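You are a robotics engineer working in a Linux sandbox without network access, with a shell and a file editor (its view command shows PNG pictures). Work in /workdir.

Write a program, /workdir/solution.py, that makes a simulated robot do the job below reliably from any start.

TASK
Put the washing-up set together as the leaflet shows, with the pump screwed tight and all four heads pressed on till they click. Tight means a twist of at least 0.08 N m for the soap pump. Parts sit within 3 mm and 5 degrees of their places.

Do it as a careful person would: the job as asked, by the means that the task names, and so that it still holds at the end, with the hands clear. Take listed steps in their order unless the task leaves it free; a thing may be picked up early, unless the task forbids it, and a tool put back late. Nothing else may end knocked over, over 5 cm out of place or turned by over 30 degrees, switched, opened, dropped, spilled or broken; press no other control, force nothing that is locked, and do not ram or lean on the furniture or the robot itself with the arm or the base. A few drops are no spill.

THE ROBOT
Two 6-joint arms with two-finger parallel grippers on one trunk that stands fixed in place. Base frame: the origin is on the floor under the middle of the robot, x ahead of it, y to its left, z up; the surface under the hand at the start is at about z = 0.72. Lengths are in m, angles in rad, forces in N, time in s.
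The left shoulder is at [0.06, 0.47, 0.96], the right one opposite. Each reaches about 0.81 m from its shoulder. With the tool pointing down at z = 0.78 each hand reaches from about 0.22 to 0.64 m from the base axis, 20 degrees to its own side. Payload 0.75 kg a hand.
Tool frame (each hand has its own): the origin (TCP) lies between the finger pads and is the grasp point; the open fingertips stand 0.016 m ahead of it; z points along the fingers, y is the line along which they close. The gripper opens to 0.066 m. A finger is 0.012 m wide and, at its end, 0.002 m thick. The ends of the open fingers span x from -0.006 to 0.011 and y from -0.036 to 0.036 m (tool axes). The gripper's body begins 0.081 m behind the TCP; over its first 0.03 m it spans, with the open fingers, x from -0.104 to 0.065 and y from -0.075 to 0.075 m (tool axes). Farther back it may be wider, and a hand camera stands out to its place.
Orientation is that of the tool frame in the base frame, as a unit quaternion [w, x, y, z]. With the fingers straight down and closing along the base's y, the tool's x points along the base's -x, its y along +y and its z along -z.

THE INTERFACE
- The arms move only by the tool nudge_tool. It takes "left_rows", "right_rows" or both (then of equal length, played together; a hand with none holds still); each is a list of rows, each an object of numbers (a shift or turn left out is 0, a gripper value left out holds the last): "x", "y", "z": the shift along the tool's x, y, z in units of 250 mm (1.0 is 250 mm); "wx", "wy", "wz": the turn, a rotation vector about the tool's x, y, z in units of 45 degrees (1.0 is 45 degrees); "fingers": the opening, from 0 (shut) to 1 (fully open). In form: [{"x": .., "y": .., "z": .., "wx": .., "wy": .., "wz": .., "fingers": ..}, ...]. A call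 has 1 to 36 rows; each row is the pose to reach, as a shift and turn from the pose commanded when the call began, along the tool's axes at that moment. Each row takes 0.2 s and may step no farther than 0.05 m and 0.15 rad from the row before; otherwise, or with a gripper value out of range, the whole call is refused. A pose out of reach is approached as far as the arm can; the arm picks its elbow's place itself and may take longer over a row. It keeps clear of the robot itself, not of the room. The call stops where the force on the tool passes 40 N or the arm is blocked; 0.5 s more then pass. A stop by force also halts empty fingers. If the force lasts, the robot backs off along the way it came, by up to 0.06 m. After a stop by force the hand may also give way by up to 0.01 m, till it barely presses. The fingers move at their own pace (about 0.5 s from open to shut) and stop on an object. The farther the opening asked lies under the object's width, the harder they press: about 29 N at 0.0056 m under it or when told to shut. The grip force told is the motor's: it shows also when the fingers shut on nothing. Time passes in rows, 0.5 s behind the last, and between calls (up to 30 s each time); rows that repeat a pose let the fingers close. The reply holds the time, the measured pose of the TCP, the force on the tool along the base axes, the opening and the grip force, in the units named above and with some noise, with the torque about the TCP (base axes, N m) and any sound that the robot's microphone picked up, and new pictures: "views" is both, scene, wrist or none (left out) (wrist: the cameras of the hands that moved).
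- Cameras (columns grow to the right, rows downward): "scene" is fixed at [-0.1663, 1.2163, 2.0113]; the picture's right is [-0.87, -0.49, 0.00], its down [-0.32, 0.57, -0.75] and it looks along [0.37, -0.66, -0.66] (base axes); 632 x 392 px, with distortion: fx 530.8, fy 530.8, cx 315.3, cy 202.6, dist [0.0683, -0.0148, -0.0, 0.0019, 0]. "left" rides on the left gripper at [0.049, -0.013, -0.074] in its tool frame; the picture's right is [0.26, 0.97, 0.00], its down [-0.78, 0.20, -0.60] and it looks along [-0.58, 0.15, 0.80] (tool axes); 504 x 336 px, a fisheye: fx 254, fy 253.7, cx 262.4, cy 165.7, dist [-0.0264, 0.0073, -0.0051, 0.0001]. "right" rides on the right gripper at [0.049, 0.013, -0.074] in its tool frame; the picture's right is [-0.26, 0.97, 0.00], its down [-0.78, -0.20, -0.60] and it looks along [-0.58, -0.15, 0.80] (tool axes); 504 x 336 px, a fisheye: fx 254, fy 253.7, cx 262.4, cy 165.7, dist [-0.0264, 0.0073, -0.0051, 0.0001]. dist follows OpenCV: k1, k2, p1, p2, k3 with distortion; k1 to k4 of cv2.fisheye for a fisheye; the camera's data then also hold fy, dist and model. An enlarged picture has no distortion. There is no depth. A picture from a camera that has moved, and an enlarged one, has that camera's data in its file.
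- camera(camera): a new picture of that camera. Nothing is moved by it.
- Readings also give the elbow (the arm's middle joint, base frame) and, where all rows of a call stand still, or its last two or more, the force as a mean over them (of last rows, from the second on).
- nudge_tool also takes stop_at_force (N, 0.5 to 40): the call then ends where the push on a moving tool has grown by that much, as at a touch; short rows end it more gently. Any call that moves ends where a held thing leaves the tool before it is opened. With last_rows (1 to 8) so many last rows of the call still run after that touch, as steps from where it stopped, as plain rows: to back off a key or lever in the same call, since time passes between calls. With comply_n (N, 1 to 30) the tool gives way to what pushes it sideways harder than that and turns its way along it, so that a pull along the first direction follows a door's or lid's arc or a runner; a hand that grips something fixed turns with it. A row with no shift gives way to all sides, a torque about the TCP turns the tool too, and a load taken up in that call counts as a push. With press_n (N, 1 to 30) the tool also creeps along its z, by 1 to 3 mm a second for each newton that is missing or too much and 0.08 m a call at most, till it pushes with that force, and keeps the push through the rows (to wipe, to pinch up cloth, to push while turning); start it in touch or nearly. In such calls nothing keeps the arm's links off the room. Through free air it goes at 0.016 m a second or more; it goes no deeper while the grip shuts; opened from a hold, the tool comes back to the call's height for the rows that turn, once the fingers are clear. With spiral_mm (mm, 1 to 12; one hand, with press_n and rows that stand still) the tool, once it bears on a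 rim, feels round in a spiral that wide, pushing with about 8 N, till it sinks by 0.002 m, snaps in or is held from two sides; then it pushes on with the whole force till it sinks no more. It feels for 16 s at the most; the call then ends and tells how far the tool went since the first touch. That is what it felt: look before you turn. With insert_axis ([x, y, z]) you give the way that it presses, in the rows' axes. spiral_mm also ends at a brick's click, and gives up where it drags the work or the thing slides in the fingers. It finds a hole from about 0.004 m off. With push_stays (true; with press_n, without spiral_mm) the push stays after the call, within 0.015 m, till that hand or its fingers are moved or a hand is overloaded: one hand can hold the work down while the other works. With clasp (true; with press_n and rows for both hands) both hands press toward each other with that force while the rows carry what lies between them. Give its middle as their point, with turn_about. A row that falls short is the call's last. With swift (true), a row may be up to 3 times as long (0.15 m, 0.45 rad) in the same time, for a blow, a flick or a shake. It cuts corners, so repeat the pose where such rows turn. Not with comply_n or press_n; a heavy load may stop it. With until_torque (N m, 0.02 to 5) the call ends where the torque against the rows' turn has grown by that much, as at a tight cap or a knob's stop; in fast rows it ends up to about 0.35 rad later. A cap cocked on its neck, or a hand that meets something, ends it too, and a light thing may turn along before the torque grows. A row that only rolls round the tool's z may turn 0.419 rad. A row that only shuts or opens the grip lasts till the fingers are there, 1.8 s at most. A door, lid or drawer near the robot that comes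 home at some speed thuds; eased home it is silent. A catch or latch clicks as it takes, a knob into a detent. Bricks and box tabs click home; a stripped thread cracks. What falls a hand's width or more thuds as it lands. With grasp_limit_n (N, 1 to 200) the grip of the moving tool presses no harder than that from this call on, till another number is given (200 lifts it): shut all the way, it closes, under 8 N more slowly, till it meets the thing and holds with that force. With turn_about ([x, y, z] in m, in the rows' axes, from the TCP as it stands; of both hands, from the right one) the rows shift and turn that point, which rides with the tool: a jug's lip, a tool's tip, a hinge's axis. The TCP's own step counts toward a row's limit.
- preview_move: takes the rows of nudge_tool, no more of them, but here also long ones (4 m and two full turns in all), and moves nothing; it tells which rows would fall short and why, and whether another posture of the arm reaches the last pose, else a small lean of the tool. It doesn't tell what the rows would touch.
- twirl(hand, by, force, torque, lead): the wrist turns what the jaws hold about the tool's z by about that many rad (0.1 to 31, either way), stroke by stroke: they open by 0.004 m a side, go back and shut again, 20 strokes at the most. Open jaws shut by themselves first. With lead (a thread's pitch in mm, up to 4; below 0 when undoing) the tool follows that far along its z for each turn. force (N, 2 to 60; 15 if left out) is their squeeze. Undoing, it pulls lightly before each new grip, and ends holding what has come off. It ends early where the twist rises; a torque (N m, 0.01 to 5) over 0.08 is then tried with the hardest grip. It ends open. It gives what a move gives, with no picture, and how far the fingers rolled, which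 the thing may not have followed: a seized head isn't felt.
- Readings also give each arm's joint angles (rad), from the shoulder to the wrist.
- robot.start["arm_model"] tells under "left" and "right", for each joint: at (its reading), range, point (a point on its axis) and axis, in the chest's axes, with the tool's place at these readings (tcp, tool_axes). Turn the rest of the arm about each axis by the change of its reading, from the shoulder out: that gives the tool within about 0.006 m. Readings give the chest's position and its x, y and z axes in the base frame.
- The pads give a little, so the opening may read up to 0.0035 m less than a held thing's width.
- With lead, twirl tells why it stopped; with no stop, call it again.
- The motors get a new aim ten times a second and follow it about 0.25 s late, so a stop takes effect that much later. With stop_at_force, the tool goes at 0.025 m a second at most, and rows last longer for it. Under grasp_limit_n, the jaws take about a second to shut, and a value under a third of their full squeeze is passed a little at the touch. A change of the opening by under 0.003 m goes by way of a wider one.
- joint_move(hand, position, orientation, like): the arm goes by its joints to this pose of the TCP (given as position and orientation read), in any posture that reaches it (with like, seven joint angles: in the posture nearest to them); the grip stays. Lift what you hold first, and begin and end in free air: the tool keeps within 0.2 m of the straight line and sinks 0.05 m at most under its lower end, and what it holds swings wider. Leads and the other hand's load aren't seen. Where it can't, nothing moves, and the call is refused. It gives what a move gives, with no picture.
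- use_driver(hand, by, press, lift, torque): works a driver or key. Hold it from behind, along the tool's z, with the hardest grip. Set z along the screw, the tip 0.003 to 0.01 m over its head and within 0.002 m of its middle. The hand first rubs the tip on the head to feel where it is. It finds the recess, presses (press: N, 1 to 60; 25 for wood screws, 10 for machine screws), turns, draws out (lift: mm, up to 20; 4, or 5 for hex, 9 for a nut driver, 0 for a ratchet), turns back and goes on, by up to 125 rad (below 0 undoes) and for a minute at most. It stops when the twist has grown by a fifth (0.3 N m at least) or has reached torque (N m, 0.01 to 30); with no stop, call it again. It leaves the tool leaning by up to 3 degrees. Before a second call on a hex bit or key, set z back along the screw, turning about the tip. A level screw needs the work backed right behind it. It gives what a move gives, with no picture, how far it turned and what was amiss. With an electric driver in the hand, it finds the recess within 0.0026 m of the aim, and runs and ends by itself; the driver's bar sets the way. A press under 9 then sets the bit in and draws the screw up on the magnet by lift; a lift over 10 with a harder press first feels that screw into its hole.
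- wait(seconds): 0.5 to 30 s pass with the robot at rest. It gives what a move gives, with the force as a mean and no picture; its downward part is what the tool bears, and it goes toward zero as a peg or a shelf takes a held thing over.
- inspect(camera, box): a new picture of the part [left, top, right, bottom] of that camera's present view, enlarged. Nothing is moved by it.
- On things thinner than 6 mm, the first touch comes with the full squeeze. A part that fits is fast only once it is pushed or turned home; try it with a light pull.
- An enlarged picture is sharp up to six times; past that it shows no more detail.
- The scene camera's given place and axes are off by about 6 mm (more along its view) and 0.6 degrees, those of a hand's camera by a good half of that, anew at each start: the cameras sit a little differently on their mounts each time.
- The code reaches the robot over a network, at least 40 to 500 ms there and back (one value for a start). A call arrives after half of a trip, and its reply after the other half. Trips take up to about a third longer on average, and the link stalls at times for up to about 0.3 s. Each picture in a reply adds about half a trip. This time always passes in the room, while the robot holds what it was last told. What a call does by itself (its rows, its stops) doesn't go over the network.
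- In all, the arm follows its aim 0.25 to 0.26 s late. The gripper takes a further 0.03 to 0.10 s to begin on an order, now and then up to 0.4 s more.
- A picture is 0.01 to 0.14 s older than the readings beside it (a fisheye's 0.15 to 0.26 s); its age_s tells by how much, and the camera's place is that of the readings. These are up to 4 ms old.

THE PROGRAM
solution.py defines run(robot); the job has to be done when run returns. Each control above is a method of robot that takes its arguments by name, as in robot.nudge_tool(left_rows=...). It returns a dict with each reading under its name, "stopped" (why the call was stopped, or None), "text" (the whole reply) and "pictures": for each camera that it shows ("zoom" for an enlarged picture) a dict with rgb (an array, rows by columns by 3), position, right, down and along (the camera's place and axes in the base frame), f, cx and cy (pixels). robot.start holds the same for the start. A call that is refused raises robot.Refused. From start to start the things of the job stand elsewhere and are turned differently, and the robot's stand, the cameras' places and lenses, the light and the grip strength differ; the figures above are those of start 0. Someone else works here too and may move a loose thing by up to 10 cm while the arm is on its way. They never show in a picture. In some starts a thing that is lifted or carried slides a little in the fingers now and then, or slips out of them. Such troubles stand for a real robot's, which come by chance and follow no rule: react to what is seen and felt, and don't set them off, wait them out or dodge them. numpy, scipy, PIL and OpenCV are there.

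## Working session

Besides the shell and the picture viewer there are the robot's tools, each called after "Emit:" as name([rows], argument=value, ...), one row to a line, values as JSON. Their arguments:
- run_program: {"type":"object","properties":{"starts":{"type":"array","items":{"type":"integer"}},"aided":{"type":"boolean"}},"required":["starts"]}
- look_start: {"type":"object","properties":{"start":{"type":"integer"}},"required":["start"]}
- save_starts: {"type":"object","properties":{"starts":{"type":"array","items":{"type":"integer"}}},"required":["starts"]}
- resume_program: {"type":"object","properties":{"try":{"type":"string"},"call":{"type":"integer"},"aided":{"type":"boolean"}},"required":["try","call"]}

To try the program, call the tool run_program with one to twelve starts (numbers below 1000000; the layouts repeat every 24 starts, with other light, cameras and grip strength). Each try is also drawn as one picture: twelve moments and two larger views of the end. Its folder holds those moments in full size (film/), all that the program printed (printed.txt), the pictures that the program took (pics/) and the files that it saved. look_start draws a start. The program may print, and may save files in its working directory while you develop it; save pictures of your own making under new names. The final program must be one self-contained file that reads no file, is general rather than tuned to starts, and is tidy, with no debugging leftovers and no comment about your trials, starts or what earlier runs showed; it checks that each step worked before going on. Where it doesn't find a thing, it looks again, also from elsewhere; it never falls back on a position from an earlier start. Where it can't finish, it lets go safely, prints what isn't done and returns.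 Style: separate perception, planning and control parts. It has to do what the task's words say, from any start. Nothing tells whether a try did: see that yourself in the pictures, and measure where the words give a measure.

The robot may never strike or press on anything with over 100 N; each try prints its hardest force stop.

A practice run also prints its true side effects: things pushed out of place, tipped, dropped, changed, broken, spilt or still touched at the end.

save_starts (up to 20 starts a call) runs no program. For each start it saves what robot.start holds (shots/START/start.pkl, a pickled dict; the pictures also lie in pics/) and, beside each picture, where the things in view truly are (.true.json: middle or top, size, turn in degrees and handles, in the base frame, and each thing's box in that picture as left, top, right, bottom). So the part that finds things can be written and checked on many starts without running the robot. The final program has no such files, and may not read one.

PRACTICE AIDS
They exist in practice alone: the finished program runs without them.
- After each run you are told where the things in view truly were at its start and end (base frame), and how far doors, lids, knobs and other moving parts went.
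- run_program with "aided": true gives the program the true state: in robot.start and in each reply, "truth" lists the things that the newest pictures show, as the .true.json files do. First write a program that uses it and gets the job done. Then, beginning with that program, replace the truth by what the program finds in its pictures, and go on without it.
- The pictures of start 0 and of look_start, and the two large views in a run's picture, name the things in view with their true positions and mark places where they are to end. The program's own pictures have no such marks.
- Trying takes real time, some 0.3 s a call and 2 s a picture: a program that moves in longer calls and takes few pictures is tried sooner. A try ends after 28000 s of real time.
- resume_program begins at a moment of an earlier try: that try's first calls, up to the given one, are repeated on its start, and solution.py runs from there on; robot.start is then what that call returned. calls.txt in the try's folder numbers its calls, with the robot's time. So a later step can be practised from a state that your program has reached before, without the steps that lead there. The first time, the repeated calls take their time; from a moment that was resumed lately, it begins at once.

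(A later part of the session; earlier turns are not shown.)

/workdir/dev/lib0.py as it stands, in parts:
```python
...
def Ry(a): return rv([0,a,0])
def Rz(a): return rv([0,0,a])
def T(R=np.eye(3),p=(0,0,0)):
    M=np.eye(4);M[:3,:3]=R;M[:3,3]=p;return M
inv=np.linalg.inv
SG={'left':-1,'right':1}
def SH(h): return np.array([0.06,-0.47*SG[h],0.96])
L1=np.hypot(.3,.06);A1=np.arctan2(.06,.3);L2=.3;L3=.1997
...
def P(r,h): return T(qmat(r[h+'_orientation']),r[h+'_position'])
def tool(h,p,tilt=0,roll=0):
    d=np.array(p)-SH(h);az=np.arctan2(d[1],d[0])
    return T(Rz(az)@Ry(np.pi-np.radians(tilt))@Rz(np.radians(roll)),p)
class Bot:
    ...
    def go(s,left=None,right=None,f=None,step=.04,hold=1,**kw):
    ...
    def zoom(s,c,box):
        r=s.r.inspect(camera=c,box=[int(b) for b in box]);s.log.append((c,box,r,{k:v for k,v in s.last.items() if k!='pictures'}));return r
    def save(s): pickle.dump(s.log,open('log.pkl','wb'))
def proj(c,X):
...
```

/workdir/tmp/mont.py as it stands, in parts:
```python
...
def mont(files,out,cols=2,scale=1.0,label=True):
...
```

Emit:
run_program(starts=[0,7,14,16], aided=true)

```text
start 0: the program ran to its end; ended at 5 s after 4 calls; force stops 0; side effects: none; picture: runs/005_start0/film.png
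truly, at the start (base frame, m): stone sink stand middle [0.373, 0.003, 0.748], turned 129.0 degrees; white sponge holder middle [0.66, 0.41, 0.76], turned 174.0 degrees; green divider middle [0.493, 0.225, 0.768], turned -90.0 degrees; green divider middle [0.552, 0.225, 0.768], turned -90.0 degrees; green soap dispenser middle [0.376, 0.419, 0.744], turned 6.0 degrees; pink sponge block middle [0.37, 0.311, 0.762], turned 104.0 degrees; blue scouring block middle [0.621, 0.326, 0.771], turned 25.0 degrees; teal tipped brush handle middle [0.695, -0.385, 0.784], turned -90.0 degrees; orange tipped brush handle middle [0.695, -0.225, 0.784], turned -90.0 degrees; purple tipped brush handle middle [0.695, -0.305, 0.784], turned -90.0 degrees; soap pump middle [0.562, 0.457, 0.736], turned 17.0 degrees; pump head middle [0.595, 0.152, 0.73], turned -121.0 degrees; teal bottle brush head middle [0.538, -0.256, 0.764], turned 35.0 degrees; orange pot brush head middle [0.556, -0.471, 0.745], turned 179.0 degrees; purple sponge head middle [0.395, -0.287, 0.739], turned 77.0 degrees; beech drying board middle [0.6, 0.295, 0.749], turned -90.0 degrees
truly, at the end (base frame, m): stone sink stand middle [0.373, 0.003, 0.748], turned 129.0 degrees; white sponge holder middle [0.66, 0.41, 0.76], turned 174.0 degrees; green divider middle [0.493, 0.225, 0.768], turned -90.0 degrees; green divider middle [0.552, 0.225, 0.768], turned -90.0 degrees; green soap dispenser middle [0.376, 0.419, 0.744], turned 6.0 degrees; pink sponge block middle [0.37, 0.311, 0.762], turned 104.0 degrees; blue scouring block middle [0.621, 0.326, 0.771], turned 25.0 degrees; teal tipped brush handle middle [0.695, -0.385, 0.784], turned -90.0 degrees; orange tipped brush handle middle [0.695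, -0.225, 0.784], turned -90.0 degrees; purple tipped brush handle middle [0.695, -0.305, 0.784], turned -90.0 degrees; soap pump middle [0.562, 0.457, 0.736], turned 17.0 degrees; pump head middle [0.595, 0.152, 0.73], turned -121.0 degrees; teal bottle brush head middle [0.538, -0.256, 0.764], turned 35.0 degrees; orange pot brush head middle [0.556, -0.471, 0.745], turned 179.0 degrees; purple sponge head middle [0.395, -0.287, 0.739], turned 77.0 degrees

start 7: the program ran to its end; ended at 4 s after 4 calls; force stops 0; side effects: none; picture: runs/005_start7/film.png
truly, at the start (base frame, m): stone sink stand middle [0.419, -0.053, 0.748], turned -25.0 degrees; white sponge holder middle [0.666, 0.346, 0.76], turned -179.0 degrees; green divider middle [0.443, 0.175, 0.768], turned -90.0 degrees; green divider middle [0.502, 0.175, 0.768], turned -90.0 degrees; green soap dispenser middle [0.328, 0.106, 0.77], turned 160.0 degrees; pink sponge block middle [0.354, 0.27, 0.762], turned 71.0 degrees; blue scouring block middle [0.551, 0.176, 0.771], turned -94.0 degrees; teal tipped brush handle middle [0.645, -0.435, 0.784], turned -90.0 degrees; orange tipped brush handle middle [0.645, -0.275, 0.784], turned -90.0 degrees; purple tipped brush handle middle [0.645, -0.355, 0.784], turned -90.0 degrees; soap pump middle [0.736, 0.28, 0.735], turned 135.0 degrees; pump head middle [0.431, 0.398, 0.729], turned 159.0 degrees; teal bottle brush head middle [0.73, -0.325, 0.755], turned -102.0 degrees; orange pot brush head middle [0.528, -0.338, 0.754], turned -73.0 degrees; purple sponge head middle [0.656, -0.588, 0.753], turned -81.0 degrees; beech drying board middle [0.55, 0.245, 0.749], turned -90.0 degrees
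truly, at the end (base frame, m): stone sink stand middle [0.419, -0.053, 0.748], turned -25.0 degrees; white sponge holder middle [0.666, 0.346, 0.76], turned -179.0 degrees; green divider middle [0.443, 0.175, 0.768], turned -90.0 degrees; green divider middle [0.502, 0.175, 0.768], turned -90.0 degrees; green soap dispenser middle [0.328, 0.106, 0.77], turned 160.0 degrees; pink sponge block middle [0.354, 0.27, 0.762], turned 71.0 degrees; blue scouring block middle [0.551, 0.176, 0.771], turned -94.0 degrees; teal tipped brush handle middle [0.645, -0.435, 0.784], turned -90.0 degrees; orange tipped brush handle middle [0.645, -0.275, 0.784], turned -90.0 degrees; purple tipped brush handle middle [0.645, -0.355, 0.784], turned -90.0 degrees; soap pump middle [0.736, 0.28, 0.735], turned 135.0 degrees; pump head middle [0.431, 0.398, 0.729], turned 159.0 degrees; teal bottle brush head middle [0.73, -0.325, 0.755], turned -102.0 degrees; orange pot brush head middle [0.528, -0.338, 0.754], turned -73.0 degrees; purple sponge head middle [0.656, -0.588, 0.753], turned -81.0 degrees; beech drying board middle [0.55, 0.245, 0.749], turned -90.0 degrees

start 14: the program ran to its end; ended at 4 s after 4 calls; force stops 0; side effects: none; picture: runs/005_start14/film.png
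truly, at the start (base frame, m): stone sink stand middle [0.41, -0.148, 0.748], turned -12.0 degrees; white sponge holder middle [0.605, 0.14, 0.76], turned 53.0 degrees; green divider middle [0.443, 0.125, 0.768], turned -90.0 degrees; green divider middle [0.502, 0.125, 0.768], turned -90.0 degrees; green soap dispenser middle [0.562, 0.317, 0.779], turned 138.0 degrees; pink sponge block middle [0.715, 0.189, 0.762], turned -79.0 degrees; blue scouring block middle [0.351, 0.141, 0.734], turned 10.0 degrees; teal tipped brush handle middle [0.645, -0.485, 0.784], turned -90.0 degrees; orange tipped brush handle middle [0.645, -0.325, 0.784], turned -90.0 degrees; purple tipped brush handle middle [0.645, -0.405, 0.784], turned -90.0 degrees; soap pump middle [0.48, 0.047, 0.739], turned 52.0 degrees; pump head middle [0.374, 0.312, 0.73], turned 36.0 degrees; teal bottle brush head middle [0.57, -0.216, 0.755], turned 113.0 degrees; orange pot brush head middle [0.624, -0.568, 0.745], turned -105.0 degrees; purple sponge head middle [0.456, -0.3, 0.762], turned 11.0 degrees; walnut drying board middle [0.55, -0.405, 0.737], turned -90.0 degrees
truly, at the end (base frame, m): stone sink stand middle [0.41, -0.148, 0.748], turned -12.0 degrees; white sponge holder middle [0.605, 0.14, 0.76], turned 53.0 degrees; green divider middle [0.443, 0.125, 0.768], turned -90.0 degrees; green divider middle [0.502, 0.125, 0.768], turned -90.0 degrees; green soap dispenser middle [0.562, 0.317, 0.779], turned 138.0 degrees; pink sponge block middle [0.715, 0.189, 0.762], turned -79.0 degrees; blue scouring block middle [0.351, 0.141, 0.734], turned 10.0 degrees; teal tipped brush handle middle [0.645, -0.485, 0.784], turned -90.0 degrees; orange tipped brush handle middle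 [0.645, -0.325, 0.784], turned -90.0 degrees; purple tipped brush handle middle [0.645, -0.405, 0.784], turned -90.0 degrees; soap pump middle [0.48, 0.047, 0.739], turned 52.0 degrees; pump head middle [0.374, 0.312, 0.73], turned 36.0 degrees; teal bottle brush head middle [0.57, -0.216, 0.755], turned 113.0 degrees; orange pot brush head middle [0.624, -0.568, 0.745], turned -105.0 degrees; purple sponge head middle [0.456, -0.3, 0.762], turned 11.0 degrees; beech drying board middle [0.55, 0.195, 0.749], turned -90.0 degrees

start 16: the program ran to its end; ended at 3 s after 4 calls; force stops 0; side effects: none; picture: runs/005_start16/film.png
truly, at the start (base frame, m): stone sink stand middle [0.527, -0.003, 0.748], turned -136.0 degrees; white sponge holder middle [0.656, 0.417, 0.76], turned -111.0 degrees; green divider middle [0.442, 0.225, 0.768], turned -90.0 degrees; green divider middle [0.502, 0.225, 0.768], turned -90.0 degrees; green soap dispenser middle [0.481, 0.479, 0.77], turned 137.0 degrees; pink sponge block middle [0.663, 0.298, 0.771], turned 165.0 degrees; blue scouring block middle [0.334, 0.208, 0.762], turned -106.0 degrees; teal tipped brush handle middle [0.645, -0.385, 0.784], turned -90.0 degrees; orange tipped brush handle middle [0.645, -0.225, 0.784], turned -90.0 degrees; purple tipped brush handle middle [0.645, -0.305, 0.784], turned -90.0 degrees; soap pump middle [0.37, 0.314, 0.735], turned 23.0 degrees; pump head middle [0.562, 0.408, 0.739], turned 89.0 degrees; teal bottle brush head middle [0.429, -0.377, 0.764], turned 141.0 degrees; orange pot brush head middle [0.513, -0.229, 0.754], turned 128.0 degrees; purple sponge head middle [0.475, -0.466, 0.753], turned -147.0 degrees; beech drying board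 middle [0.55, 0.295, 0.749], turned -90.0 degrees
truly, at the end (base frame, m): stone sink stand middle [0.527, -0.003, 0.748], turned -136.0 degrees; white sponge holder middle [0.656, 0.417, 0.76], turned -111.0 degrees; green divider middle [0.442, 0.225, 0.768], turned -90.0 degrees; green divider middle [0.502, 0.225, 0.768], turned -90.0 degrees; green soap dispenser middle [0.481, 0.479, 0.77], turned 137.0 degrees; pink sponge block middle [0.663, 0.298, 0.771], turned 165.0 degrees; blue scouring block middle [0.334, 0.208, 0.762], turned -106.0 degrees; teal tipped brush handle middle [0.645, -0.385, 0.784], turned -90.0 degrees; orange tipped brush handle middle [0.645, -0.225, 0.784], turned -90.0 degrees; purple tipped brush handle middle [0.645, -0.305, 0.784], turned -90.0 degrees; soap pump middle [0.37, 0.314, 0.735], turned 23.0 degrees; pump head middle [0.562, 0.408, 0.739], turned 89.0 degrees; teal bottle brush head middle [0.429, -0.377, 0.764], turned 141.0 degrees; orange pot brush head middle [0.513, -0.229, 0.754], turned 128.0 degrees; purple sponge head middle [0.475, -0.466, 0.753], turned -147.0 degrees; beech drying board middle [0.55, 0.295, 0.749], turned -90.0 degrees
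```

```bash
cd /workdir; python3 - <<'E'
import cv2,sys,numpy as np
sys.path.insert(0,'tmp');from mont import mont
ims=[]
for s in(0,7,14,16):
    for k in(3,4):
        im=cv2.imread(f'runs/005_start{s}/pics/00{k}_zoom.png').astype(float)
        ims.append(np.clip(im/np.percentile(im,90,axis=(0,1))*220,0,255).astype('uint8'))
mont(ims,'tmp/a.png',2,1.25)
E
```

```text
(no output)
```

View /workdir/tmp/a.png

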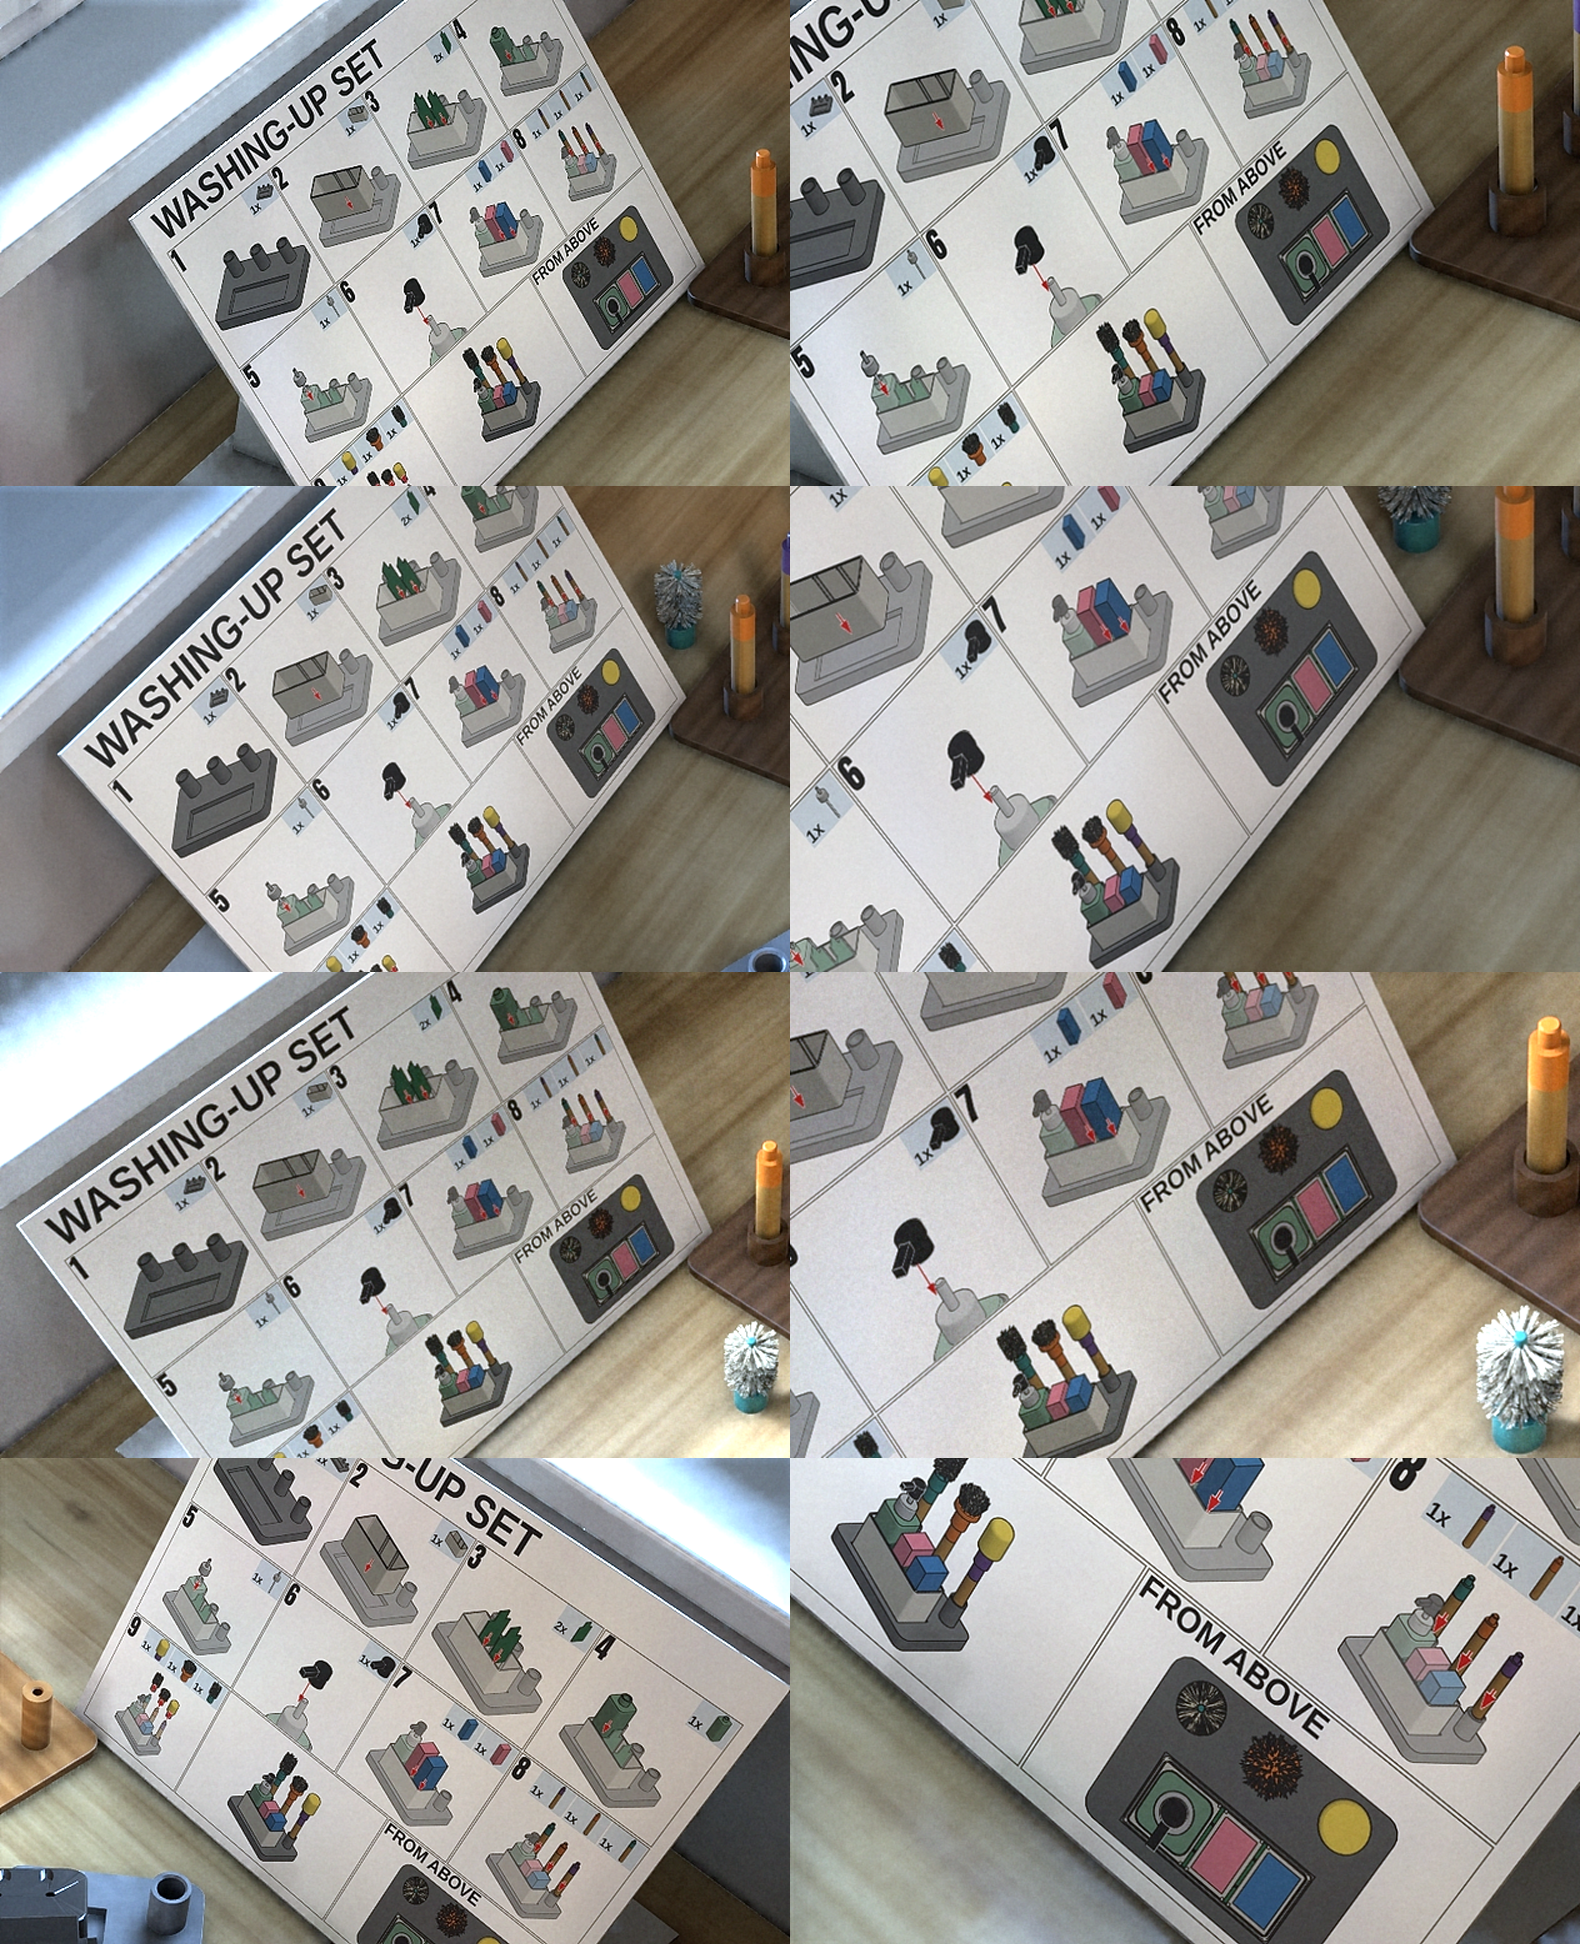

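```bash
cd /workdir; cat >> dev/lib0.py <<'E'
LO=np.array([-3.05,-1.81,0.3,-3.05,-1.83,-3.05]);HI=np.array([3.05,1.22,3.1,3.05,2.19,3.05])
def ik(h,G):
    s=SG[h];W=G[:3,3]-L3*G[:3,2]-SH(h);az=np.arctan2(W[1],W[0]);r=np.hypot(W[0],W[1]);d=np.linalg.norm(W)
    c=(d*d-L1*L1-L2*L2)/(2*L1*L2)
    if abs(c)>1:return None
    e=np.arccos(c);a=np.arctan2(r,W[2])-np.arctan2(L2*np.sin(e),L1+L2*np.cos(e))
    M=(Rz(az)@Ry(a+e)).T@G[:3,:3]
    q=np.array([s*az,a-A1,e+A1,s*np.arctan2(M[1,2],M[0,2]),np.arccos(M[2,2]),s*np.arctan2(M[2,1],-M[2,0])])
    return q if (q>LO).all() and (q<HI).all() else None
def camT(c): return T(np.array([c['right'],c['down'],c['along']]).T,c['position'])
def lookpose(b,h,X,dist,pitch,yaw=0):
    "camera looks at X from dist; pitch = angle of the sight line from straight down; yaw relative to the arm's plane"
    M=inv(P(b.r.start,h))@camT(b.r.start['pictures'][h])
    d=np.array(X)-SH(h);az=np.arctan2(d[1],d[0])+np.radians(yaw)
    R=Rz(az)@Ry(np.pi-np.radians(pitch-22))
    v=R@[-np.sin(np.radians(22)),0,np.cos(np.radians(22))]
    return T(R,np.array(X)-v*dist-R@M[:3,3])
def truth(r): return {t['name']+('2' if t['name']=='green divider' and any(u['name']==t['name'] and u['centre'][0]<t['centre'][0] for u in r['truth']) else ''):t for t in r['truth']}
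def wbox(c,X,half):
    u=proj(c,X)[0];d=np.linalg.norm(np.array(X)-c['position']);w=max(half/d*c['f'],41)
    return [max(0,u[0]-w),max(0,u[1]-w),min(503,u[0]+w),min(335,u[1]+w)]
E
cat > dev/e3.py <<'E'
def run(robot):
    b=Bot(robot)
    tr=truth(robot.start)
    b.go(left=tool('left',[0.3,0.35,1.05]),right=tool('right',[0.3,-0.35,1.05]))
    t0=time.time();n=0
    for h,names in (('left',['white sponge holder','green divider','green soap dispenser','soap pump','pump head','pink sponge block']),('right',['stone sink stand','orange tipped brush handle','teal bottle brush head','orange pot brush head','purple sponge head'])):
        M=inv(P(robot.start,h))@camT(robot.start['pictures'][h])
        for nm in names:
            X=np.array(tr[nm]['centre']);half=max(tr[nm]['size'])/2+0.02
            for pitch,yaw,dist in((5,0,.22),(40,-40,.26),(58,20,.3)):
                for dp in range(0,50,5):
                    G=lookpose(b,h,X,dist,pitch+dp,yaw)
                    if ik(h,G) is not None and G[2,3]>0.85:break
                else: print('no',nm);continue
                b.go(**{h:G},hold=3)
                t1=time.time()
                r=b.zoom(h,wbox(dict(robot.start['pictures'][h],**dict(zip(('right','down','along','position'),(P(b.last,h)@M)[:3].T))),X,half))
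                print(n,nm,pitch+dp,round(time.time()-t1,1),round(time.time()-t0,1));n+=1
        b.go(**{h:tool(h,[0.3,-0.35*SG[h],1.05])})
    b.save()
E
cat dev/lib0.py dev/e3.py > solution.py
```

```text
(no output)
```

Emit:
run_program(starts=[17,14], aided=true)

```text
start 17: the program ran to its end; ended at 108 s after 67 calls; force stops 0; side effects: none; picture: runs/006_start17/film.png
truly, at the start (base frame, m): stone sink stand middle [0.52, -0.062, 0.748], turned -26.0 degrees; white sponge holder middle [0.357, 0.167, 0.751], turned 110.0 degrees; green divider middle [0.443, 0.175, 0.768], turned -90.0 degrees; green divider middle [0.502, 0.175, 0.768], turned -90.0 degrees; green soap dispenser middle [0.376, 0.322, 0.77], turned -161.0 degrees; pink sponge block middle [0.75, 0.31, 0.734], turned 179.0 degrees; blue scouring block middle [0.363, 0.405, 0.762], turned -94.0 degrees; teal tipped brush handle middle [0.645, -0.435, 0.784], turned -90.0 degrees; orange tipped brush handle middle [0.645, -0.275, 0.784], turned -90.0 degrees; purple tipped brush handle middle [0.645, -0.355, 0.784], turned -90.0 degrees; soap pump middle [0.635, 0.379, 0.743], turned -47.0 degrees; pump head middle [0.492, 0.095, 0.729], turned 26.0 degrees; teal bottle brush head middle [0.597, -0.528, 0.755], turned 139.0 degrees; orange pot brush head middle [0.448, -0.598, 0.745], turned 164.0 degrees; purple sponge head middle [0.464, -0.162, 0.739], turned -13.0 degrees; walnut drying board middle [0.55, -0.355, 0.737], turned -90.0 degrees
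truly, at the end (base frame, m): stone sink stand middle [0.52, -0.062, 0.748], turned -26.0 degrees; white sponge holder middle [0.357, 0.167, 0.751], turned 110.0 degrees; green divider middle [0.443, 0.175, 0.768], turned -90.0 degrees; green divider middle [0.502, 0.175, 0.768], turned -90.0 degrees; green soap dispenser middle [0.376, 0.322, 0.77], turned -161.0 degrees; pink sponge block middle [0.75, 0.31, 0.734], turned 179.0 degrees; blue scouring block middle [0.363, 0.405, 0.762], turned -94.0 degrees; teal tipped brush handle middle [0.645, -0.435, 0.784], turned -90.0 degrees; orange tipped brush handle middle [0.645, -0.275, 0.784], turned -90.0 degrees; purple tipped brush handle middle [0.645, -0.355, 0.784], turned -90.0 degrees; soap pump middle [0.635, 0.379, 0.743], turned -47.0 degrees; pump head middle [0.492, 0.095, 0.729], turned 26.0 degrees; teal bottle brush head middle [0.597, -0.528, 0.755], turned 139.0 degrees; orange pot brush head middle [0.448, -0.598, 0.745], turned 164.0 degrees; purple sponge head middle [0.464, -0.162, 0.739], turned -13.0 degrees; walnut drying board middle [0.55, -0.355, 0.737], turned -90.0 degrees
0 white sponge holder 5 1.1 2.1
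1 white sponge holder 40 1.2 4.4
2 white sponge holder 58 0.9 6.4
3 green divider 5 1.2 8.7
4 green divider 40 0.9 10.7
5 green divider 58 1.2 13.2
6 green soap dispenser 5 0.8 15.1
7 green soap dispenser 40 1.1 17.4
8 green soap dispenser 58 0.9 19.4
9 soap pump 15 1.4 22.3
10 soap pump 40 0.9 24.2
11 soap pump 58 1.1 26.5
12 pump head 15 0.8 28.7
13 pump head 40 1.1 30.9
14 pump head 58 1.3 33.4
no pink sponge block
15 pink sponge block 45 1.0 35.8
16 pink sponge block 58 0.7 37.8
17 stone sink stand 20 0.9 41.6
18 stone sink stand 40 1.0 43.6
19 stone sink stand 58 0.8 45.7
20 orange tipped brush handle 25 0.9 47.7
21 orange tipped brush handle 40 0.8 49.5
22 orange tipped brush handle 58 1.1 52.0
23 teal bottle brush head 10 0.9 54.0
24 teal bottle brush head 40 1.1 56.2
25 teal bottle brush head 58 1.0 58.4
26 orange pot brush head 5 0.9 60.6
27 orange pot brush head 40 0.8 62.5
28 orange pot brush head 58 1.1 64.8
29 purple sponge head 5 0.8 67.3
30 purple sponge head 40 1.1 69.5
31 purple sponge head 58 0.8 71.8

start 14: the program ran to its end; ended at 121 s after 69 calls; force stops 0; side effects: none; picture: runs/006_start14/film.png
truly, at the start (base frame, m): stone sink stand middle [0.41, -0.148, 0.748], turned -12.0 degrees; white sponge holder middle [0.605, 0.14, 0.76], turned 53.0 degrees; green divider middle [0.443, 0.125, 0.768], turned -90.0 degrees; green divider middle [0.502, 0.125, 0.768], turned -90.0 degrees; green soap dispenser middle [0.562, 0.317, 0.779], turned 138.0 degrees; pink sponge block middle [0.715, 0.189, 0.762], turned -79.0 degrees; blue scouring block middle [0.351, 0.141, 0.734], turned 10.0 degrees; teal tipped brush handle middle [0.645, -0.485, 0.784], turned -90.0 degrees; orange tipped brush handle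 middle [0.645, -0.325, 0.784], turned -90.0 degrees; purple tipped brush handle middle [0.645, -0.405, 0.784], turned -90.0 degrees; soap pump middle [0.48, 0.047, 0.739], turned 52.0 degrees; pump head middle [0.374, 0.312, 0.73], turned 36.0 degrees; teal bottle brush head middle [0.57, -0.216, 0.755], turned 113.0 degrees; orange pot brush head middle [0.624, -0.568, 0.745], turned -105.0 degrees; purple sponge head middle [0.456, -0.3, 0.762], turned 11.0 degrees; walnut drying board middle [0.55, -0.405, 0.737], turned -90.0 degrees
truly, at the end (base frame, m): stone sink stand middle [0.41, -0.148, 0.748], turned -12.0 degrees; white sponge holder middle [0.605, 0.14, 0.76], turned 53.0 degrees; green divider middle [0.443, 0.125, 0.768], turned -90.0 degrees; green divider middle [0.502, 0.125, 0.768], turned -90.0 degrees; green soap dispenser middle [0.562, 0.317, 0.779], turned 138.0 degrees; pink sponge block middle [0.715, 0.189, 0.762], turned -79.0 degrees; blue scouring block middle [0.351, 0.141, 0.734], turned 10.0 degrees; teal tipped brush handle middle [0.645, -0.485, 0.784], turned -90.0 degrees; orange tipped brush handle middle [0.645, -0.325, 0.784], turned -90.0 degrees; purple tipped brush handle middle [0.645, -0.405, 0.784], turned -90.0 degrees; soap pump middle [0.48, 0.047, 0.739], turned 52.0 degrees; pump head middle [0.374, 0.312, 0.73], turned 36.0 degrees; teal bottle brush head middle [0.57, -0.216, 0.755], turned 113.0 degrees; orange pot brush head middle [0.624, -0.568, 0.745], turned -105.0 degrees; purple sponge head middle [0.456, -0.3, 0.762], turned 11.0 degrees; walnut drying board middle [0.55, -0.405, 0.737], turned -90.0 degrees
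0 white sponge holder 25 1.2 2.5
1 white sponge holder 40 0.9 4.3
2 white sponge holder 58 1.1 6.6
3 green divider 5 0.8 8.8
4 green divider 40 1.0 11.0
5 green divider 58 0.9 13.1
6 green soap dispenser 10 1.0 15.3
7 green soap dispenser 40 0.8 17.3
8 green soap dispenser 58 1.1 19.6
9 soap pump 20 1.2 22.1
10 soap pump 40 1.1 24.4
11 soap pump 58 0.9 26.7
12 pump head 5 1.1 29.0
13 pump head 40 1.1 31.4
14 pump head 58 1.5 34.3
15 pink sponge block 40 0.8 36.7
16 pink sponge block 45 1.1 38.9
17 pink sponge block 58 0.8 40.9
18 stone sink stand 5 0.9 44.6
19 stone sink stand 40 1.1 47.0
20 stone sink stand 58 1.1 49.4
21 orange tipped brush handle 20 1.1 52.1
22 orange tipped brush handle 40 0.9 53.9
23 orange tipped brush handle 58 1.2 56.5
24 teal bottle brush head 15 1.0 58.5
25 teal bottle brush head 40 1.2 60.8
26 teal bottle brush head 58 1.0 63.1
27 orange pot brush head 15 1.2 65.6
28 orange pot brush head 40 0.9 67.7
29 orange pot brush head 58 1.1 70.2
30 purple sponge head 5 0.8 72.4
31 purple sponge head 40 1.2 75.0
32 purple sponge head 58 1.0 77.4
```

```bash
cd /workdir; cat > tmp/nm.py <<'E'
import cv2,sys,numpy as np,pickle
sys.path.insert(0,'/workdir/tmp');from mont import mont
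run=sys.argv[1];cols=int(sys.argv[2]);sc=float(sys.argv[3]);idx=[int(a) for a in sys.argv[4:]]
L=pickle.load(open(f'/workdir/runs/{run}/log.pkl','rb'));ims=[]
for i in idx or range(len(L)):
    im=list(L[i][2]['pictures'].values())[0]['rgb'][...,::-1].astype(float)
    im=np.ascontiguousarray(np.clip((im/np.percentile(im,99))**.75*245,0,255).astype('uint8'))
    cv2.putText(im,str(i),(3,20),0,0.7,(0,255,255),2);ims.append(im)
mont(ims,'/workdir/tmp/a.png',cols,sc)
E
python3 tmp/nm.py 006_start14 4 0.95 0 1 2 3 4 5 6 7 9 10 11 12 13 14 18 19
```

```text
(no output)
```

View /workdir/tmp/a.png

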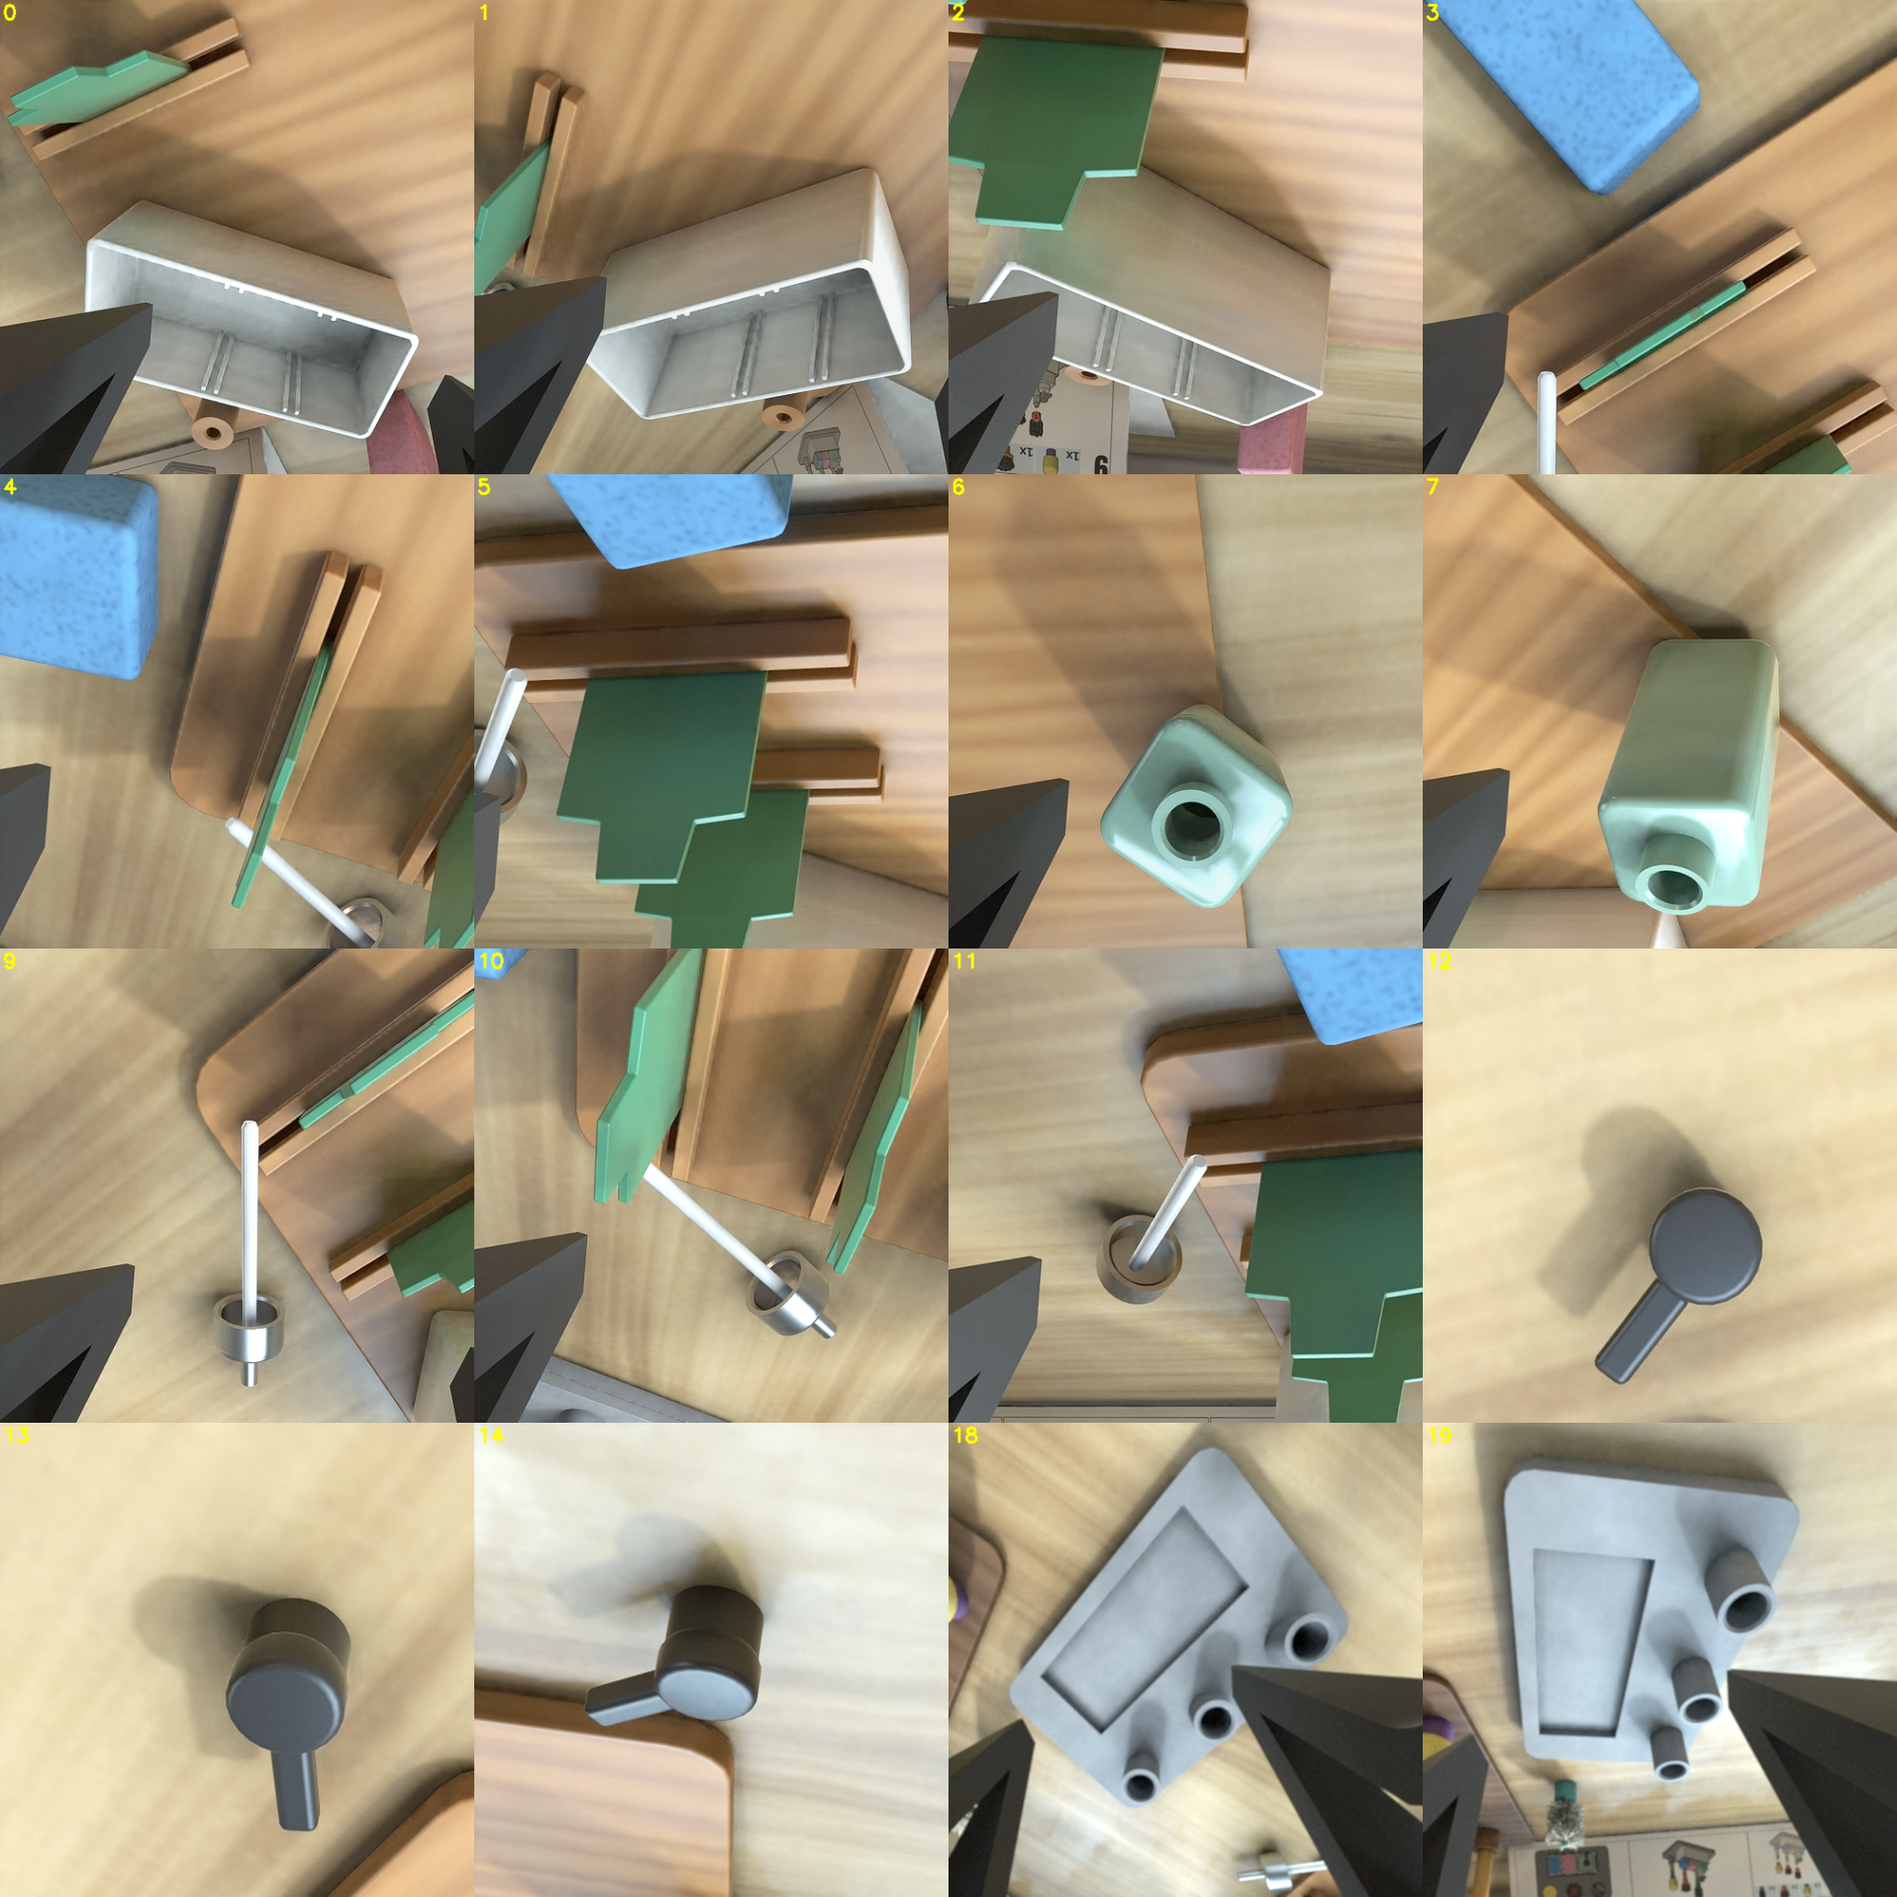

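```bash
cd /workdir; python3 tmp/nm.py 006_start17 4 0.95 0 2 10 13 21 22 23 24 25 26 27 28 29 30 31 8
```

```text
(no output)
```

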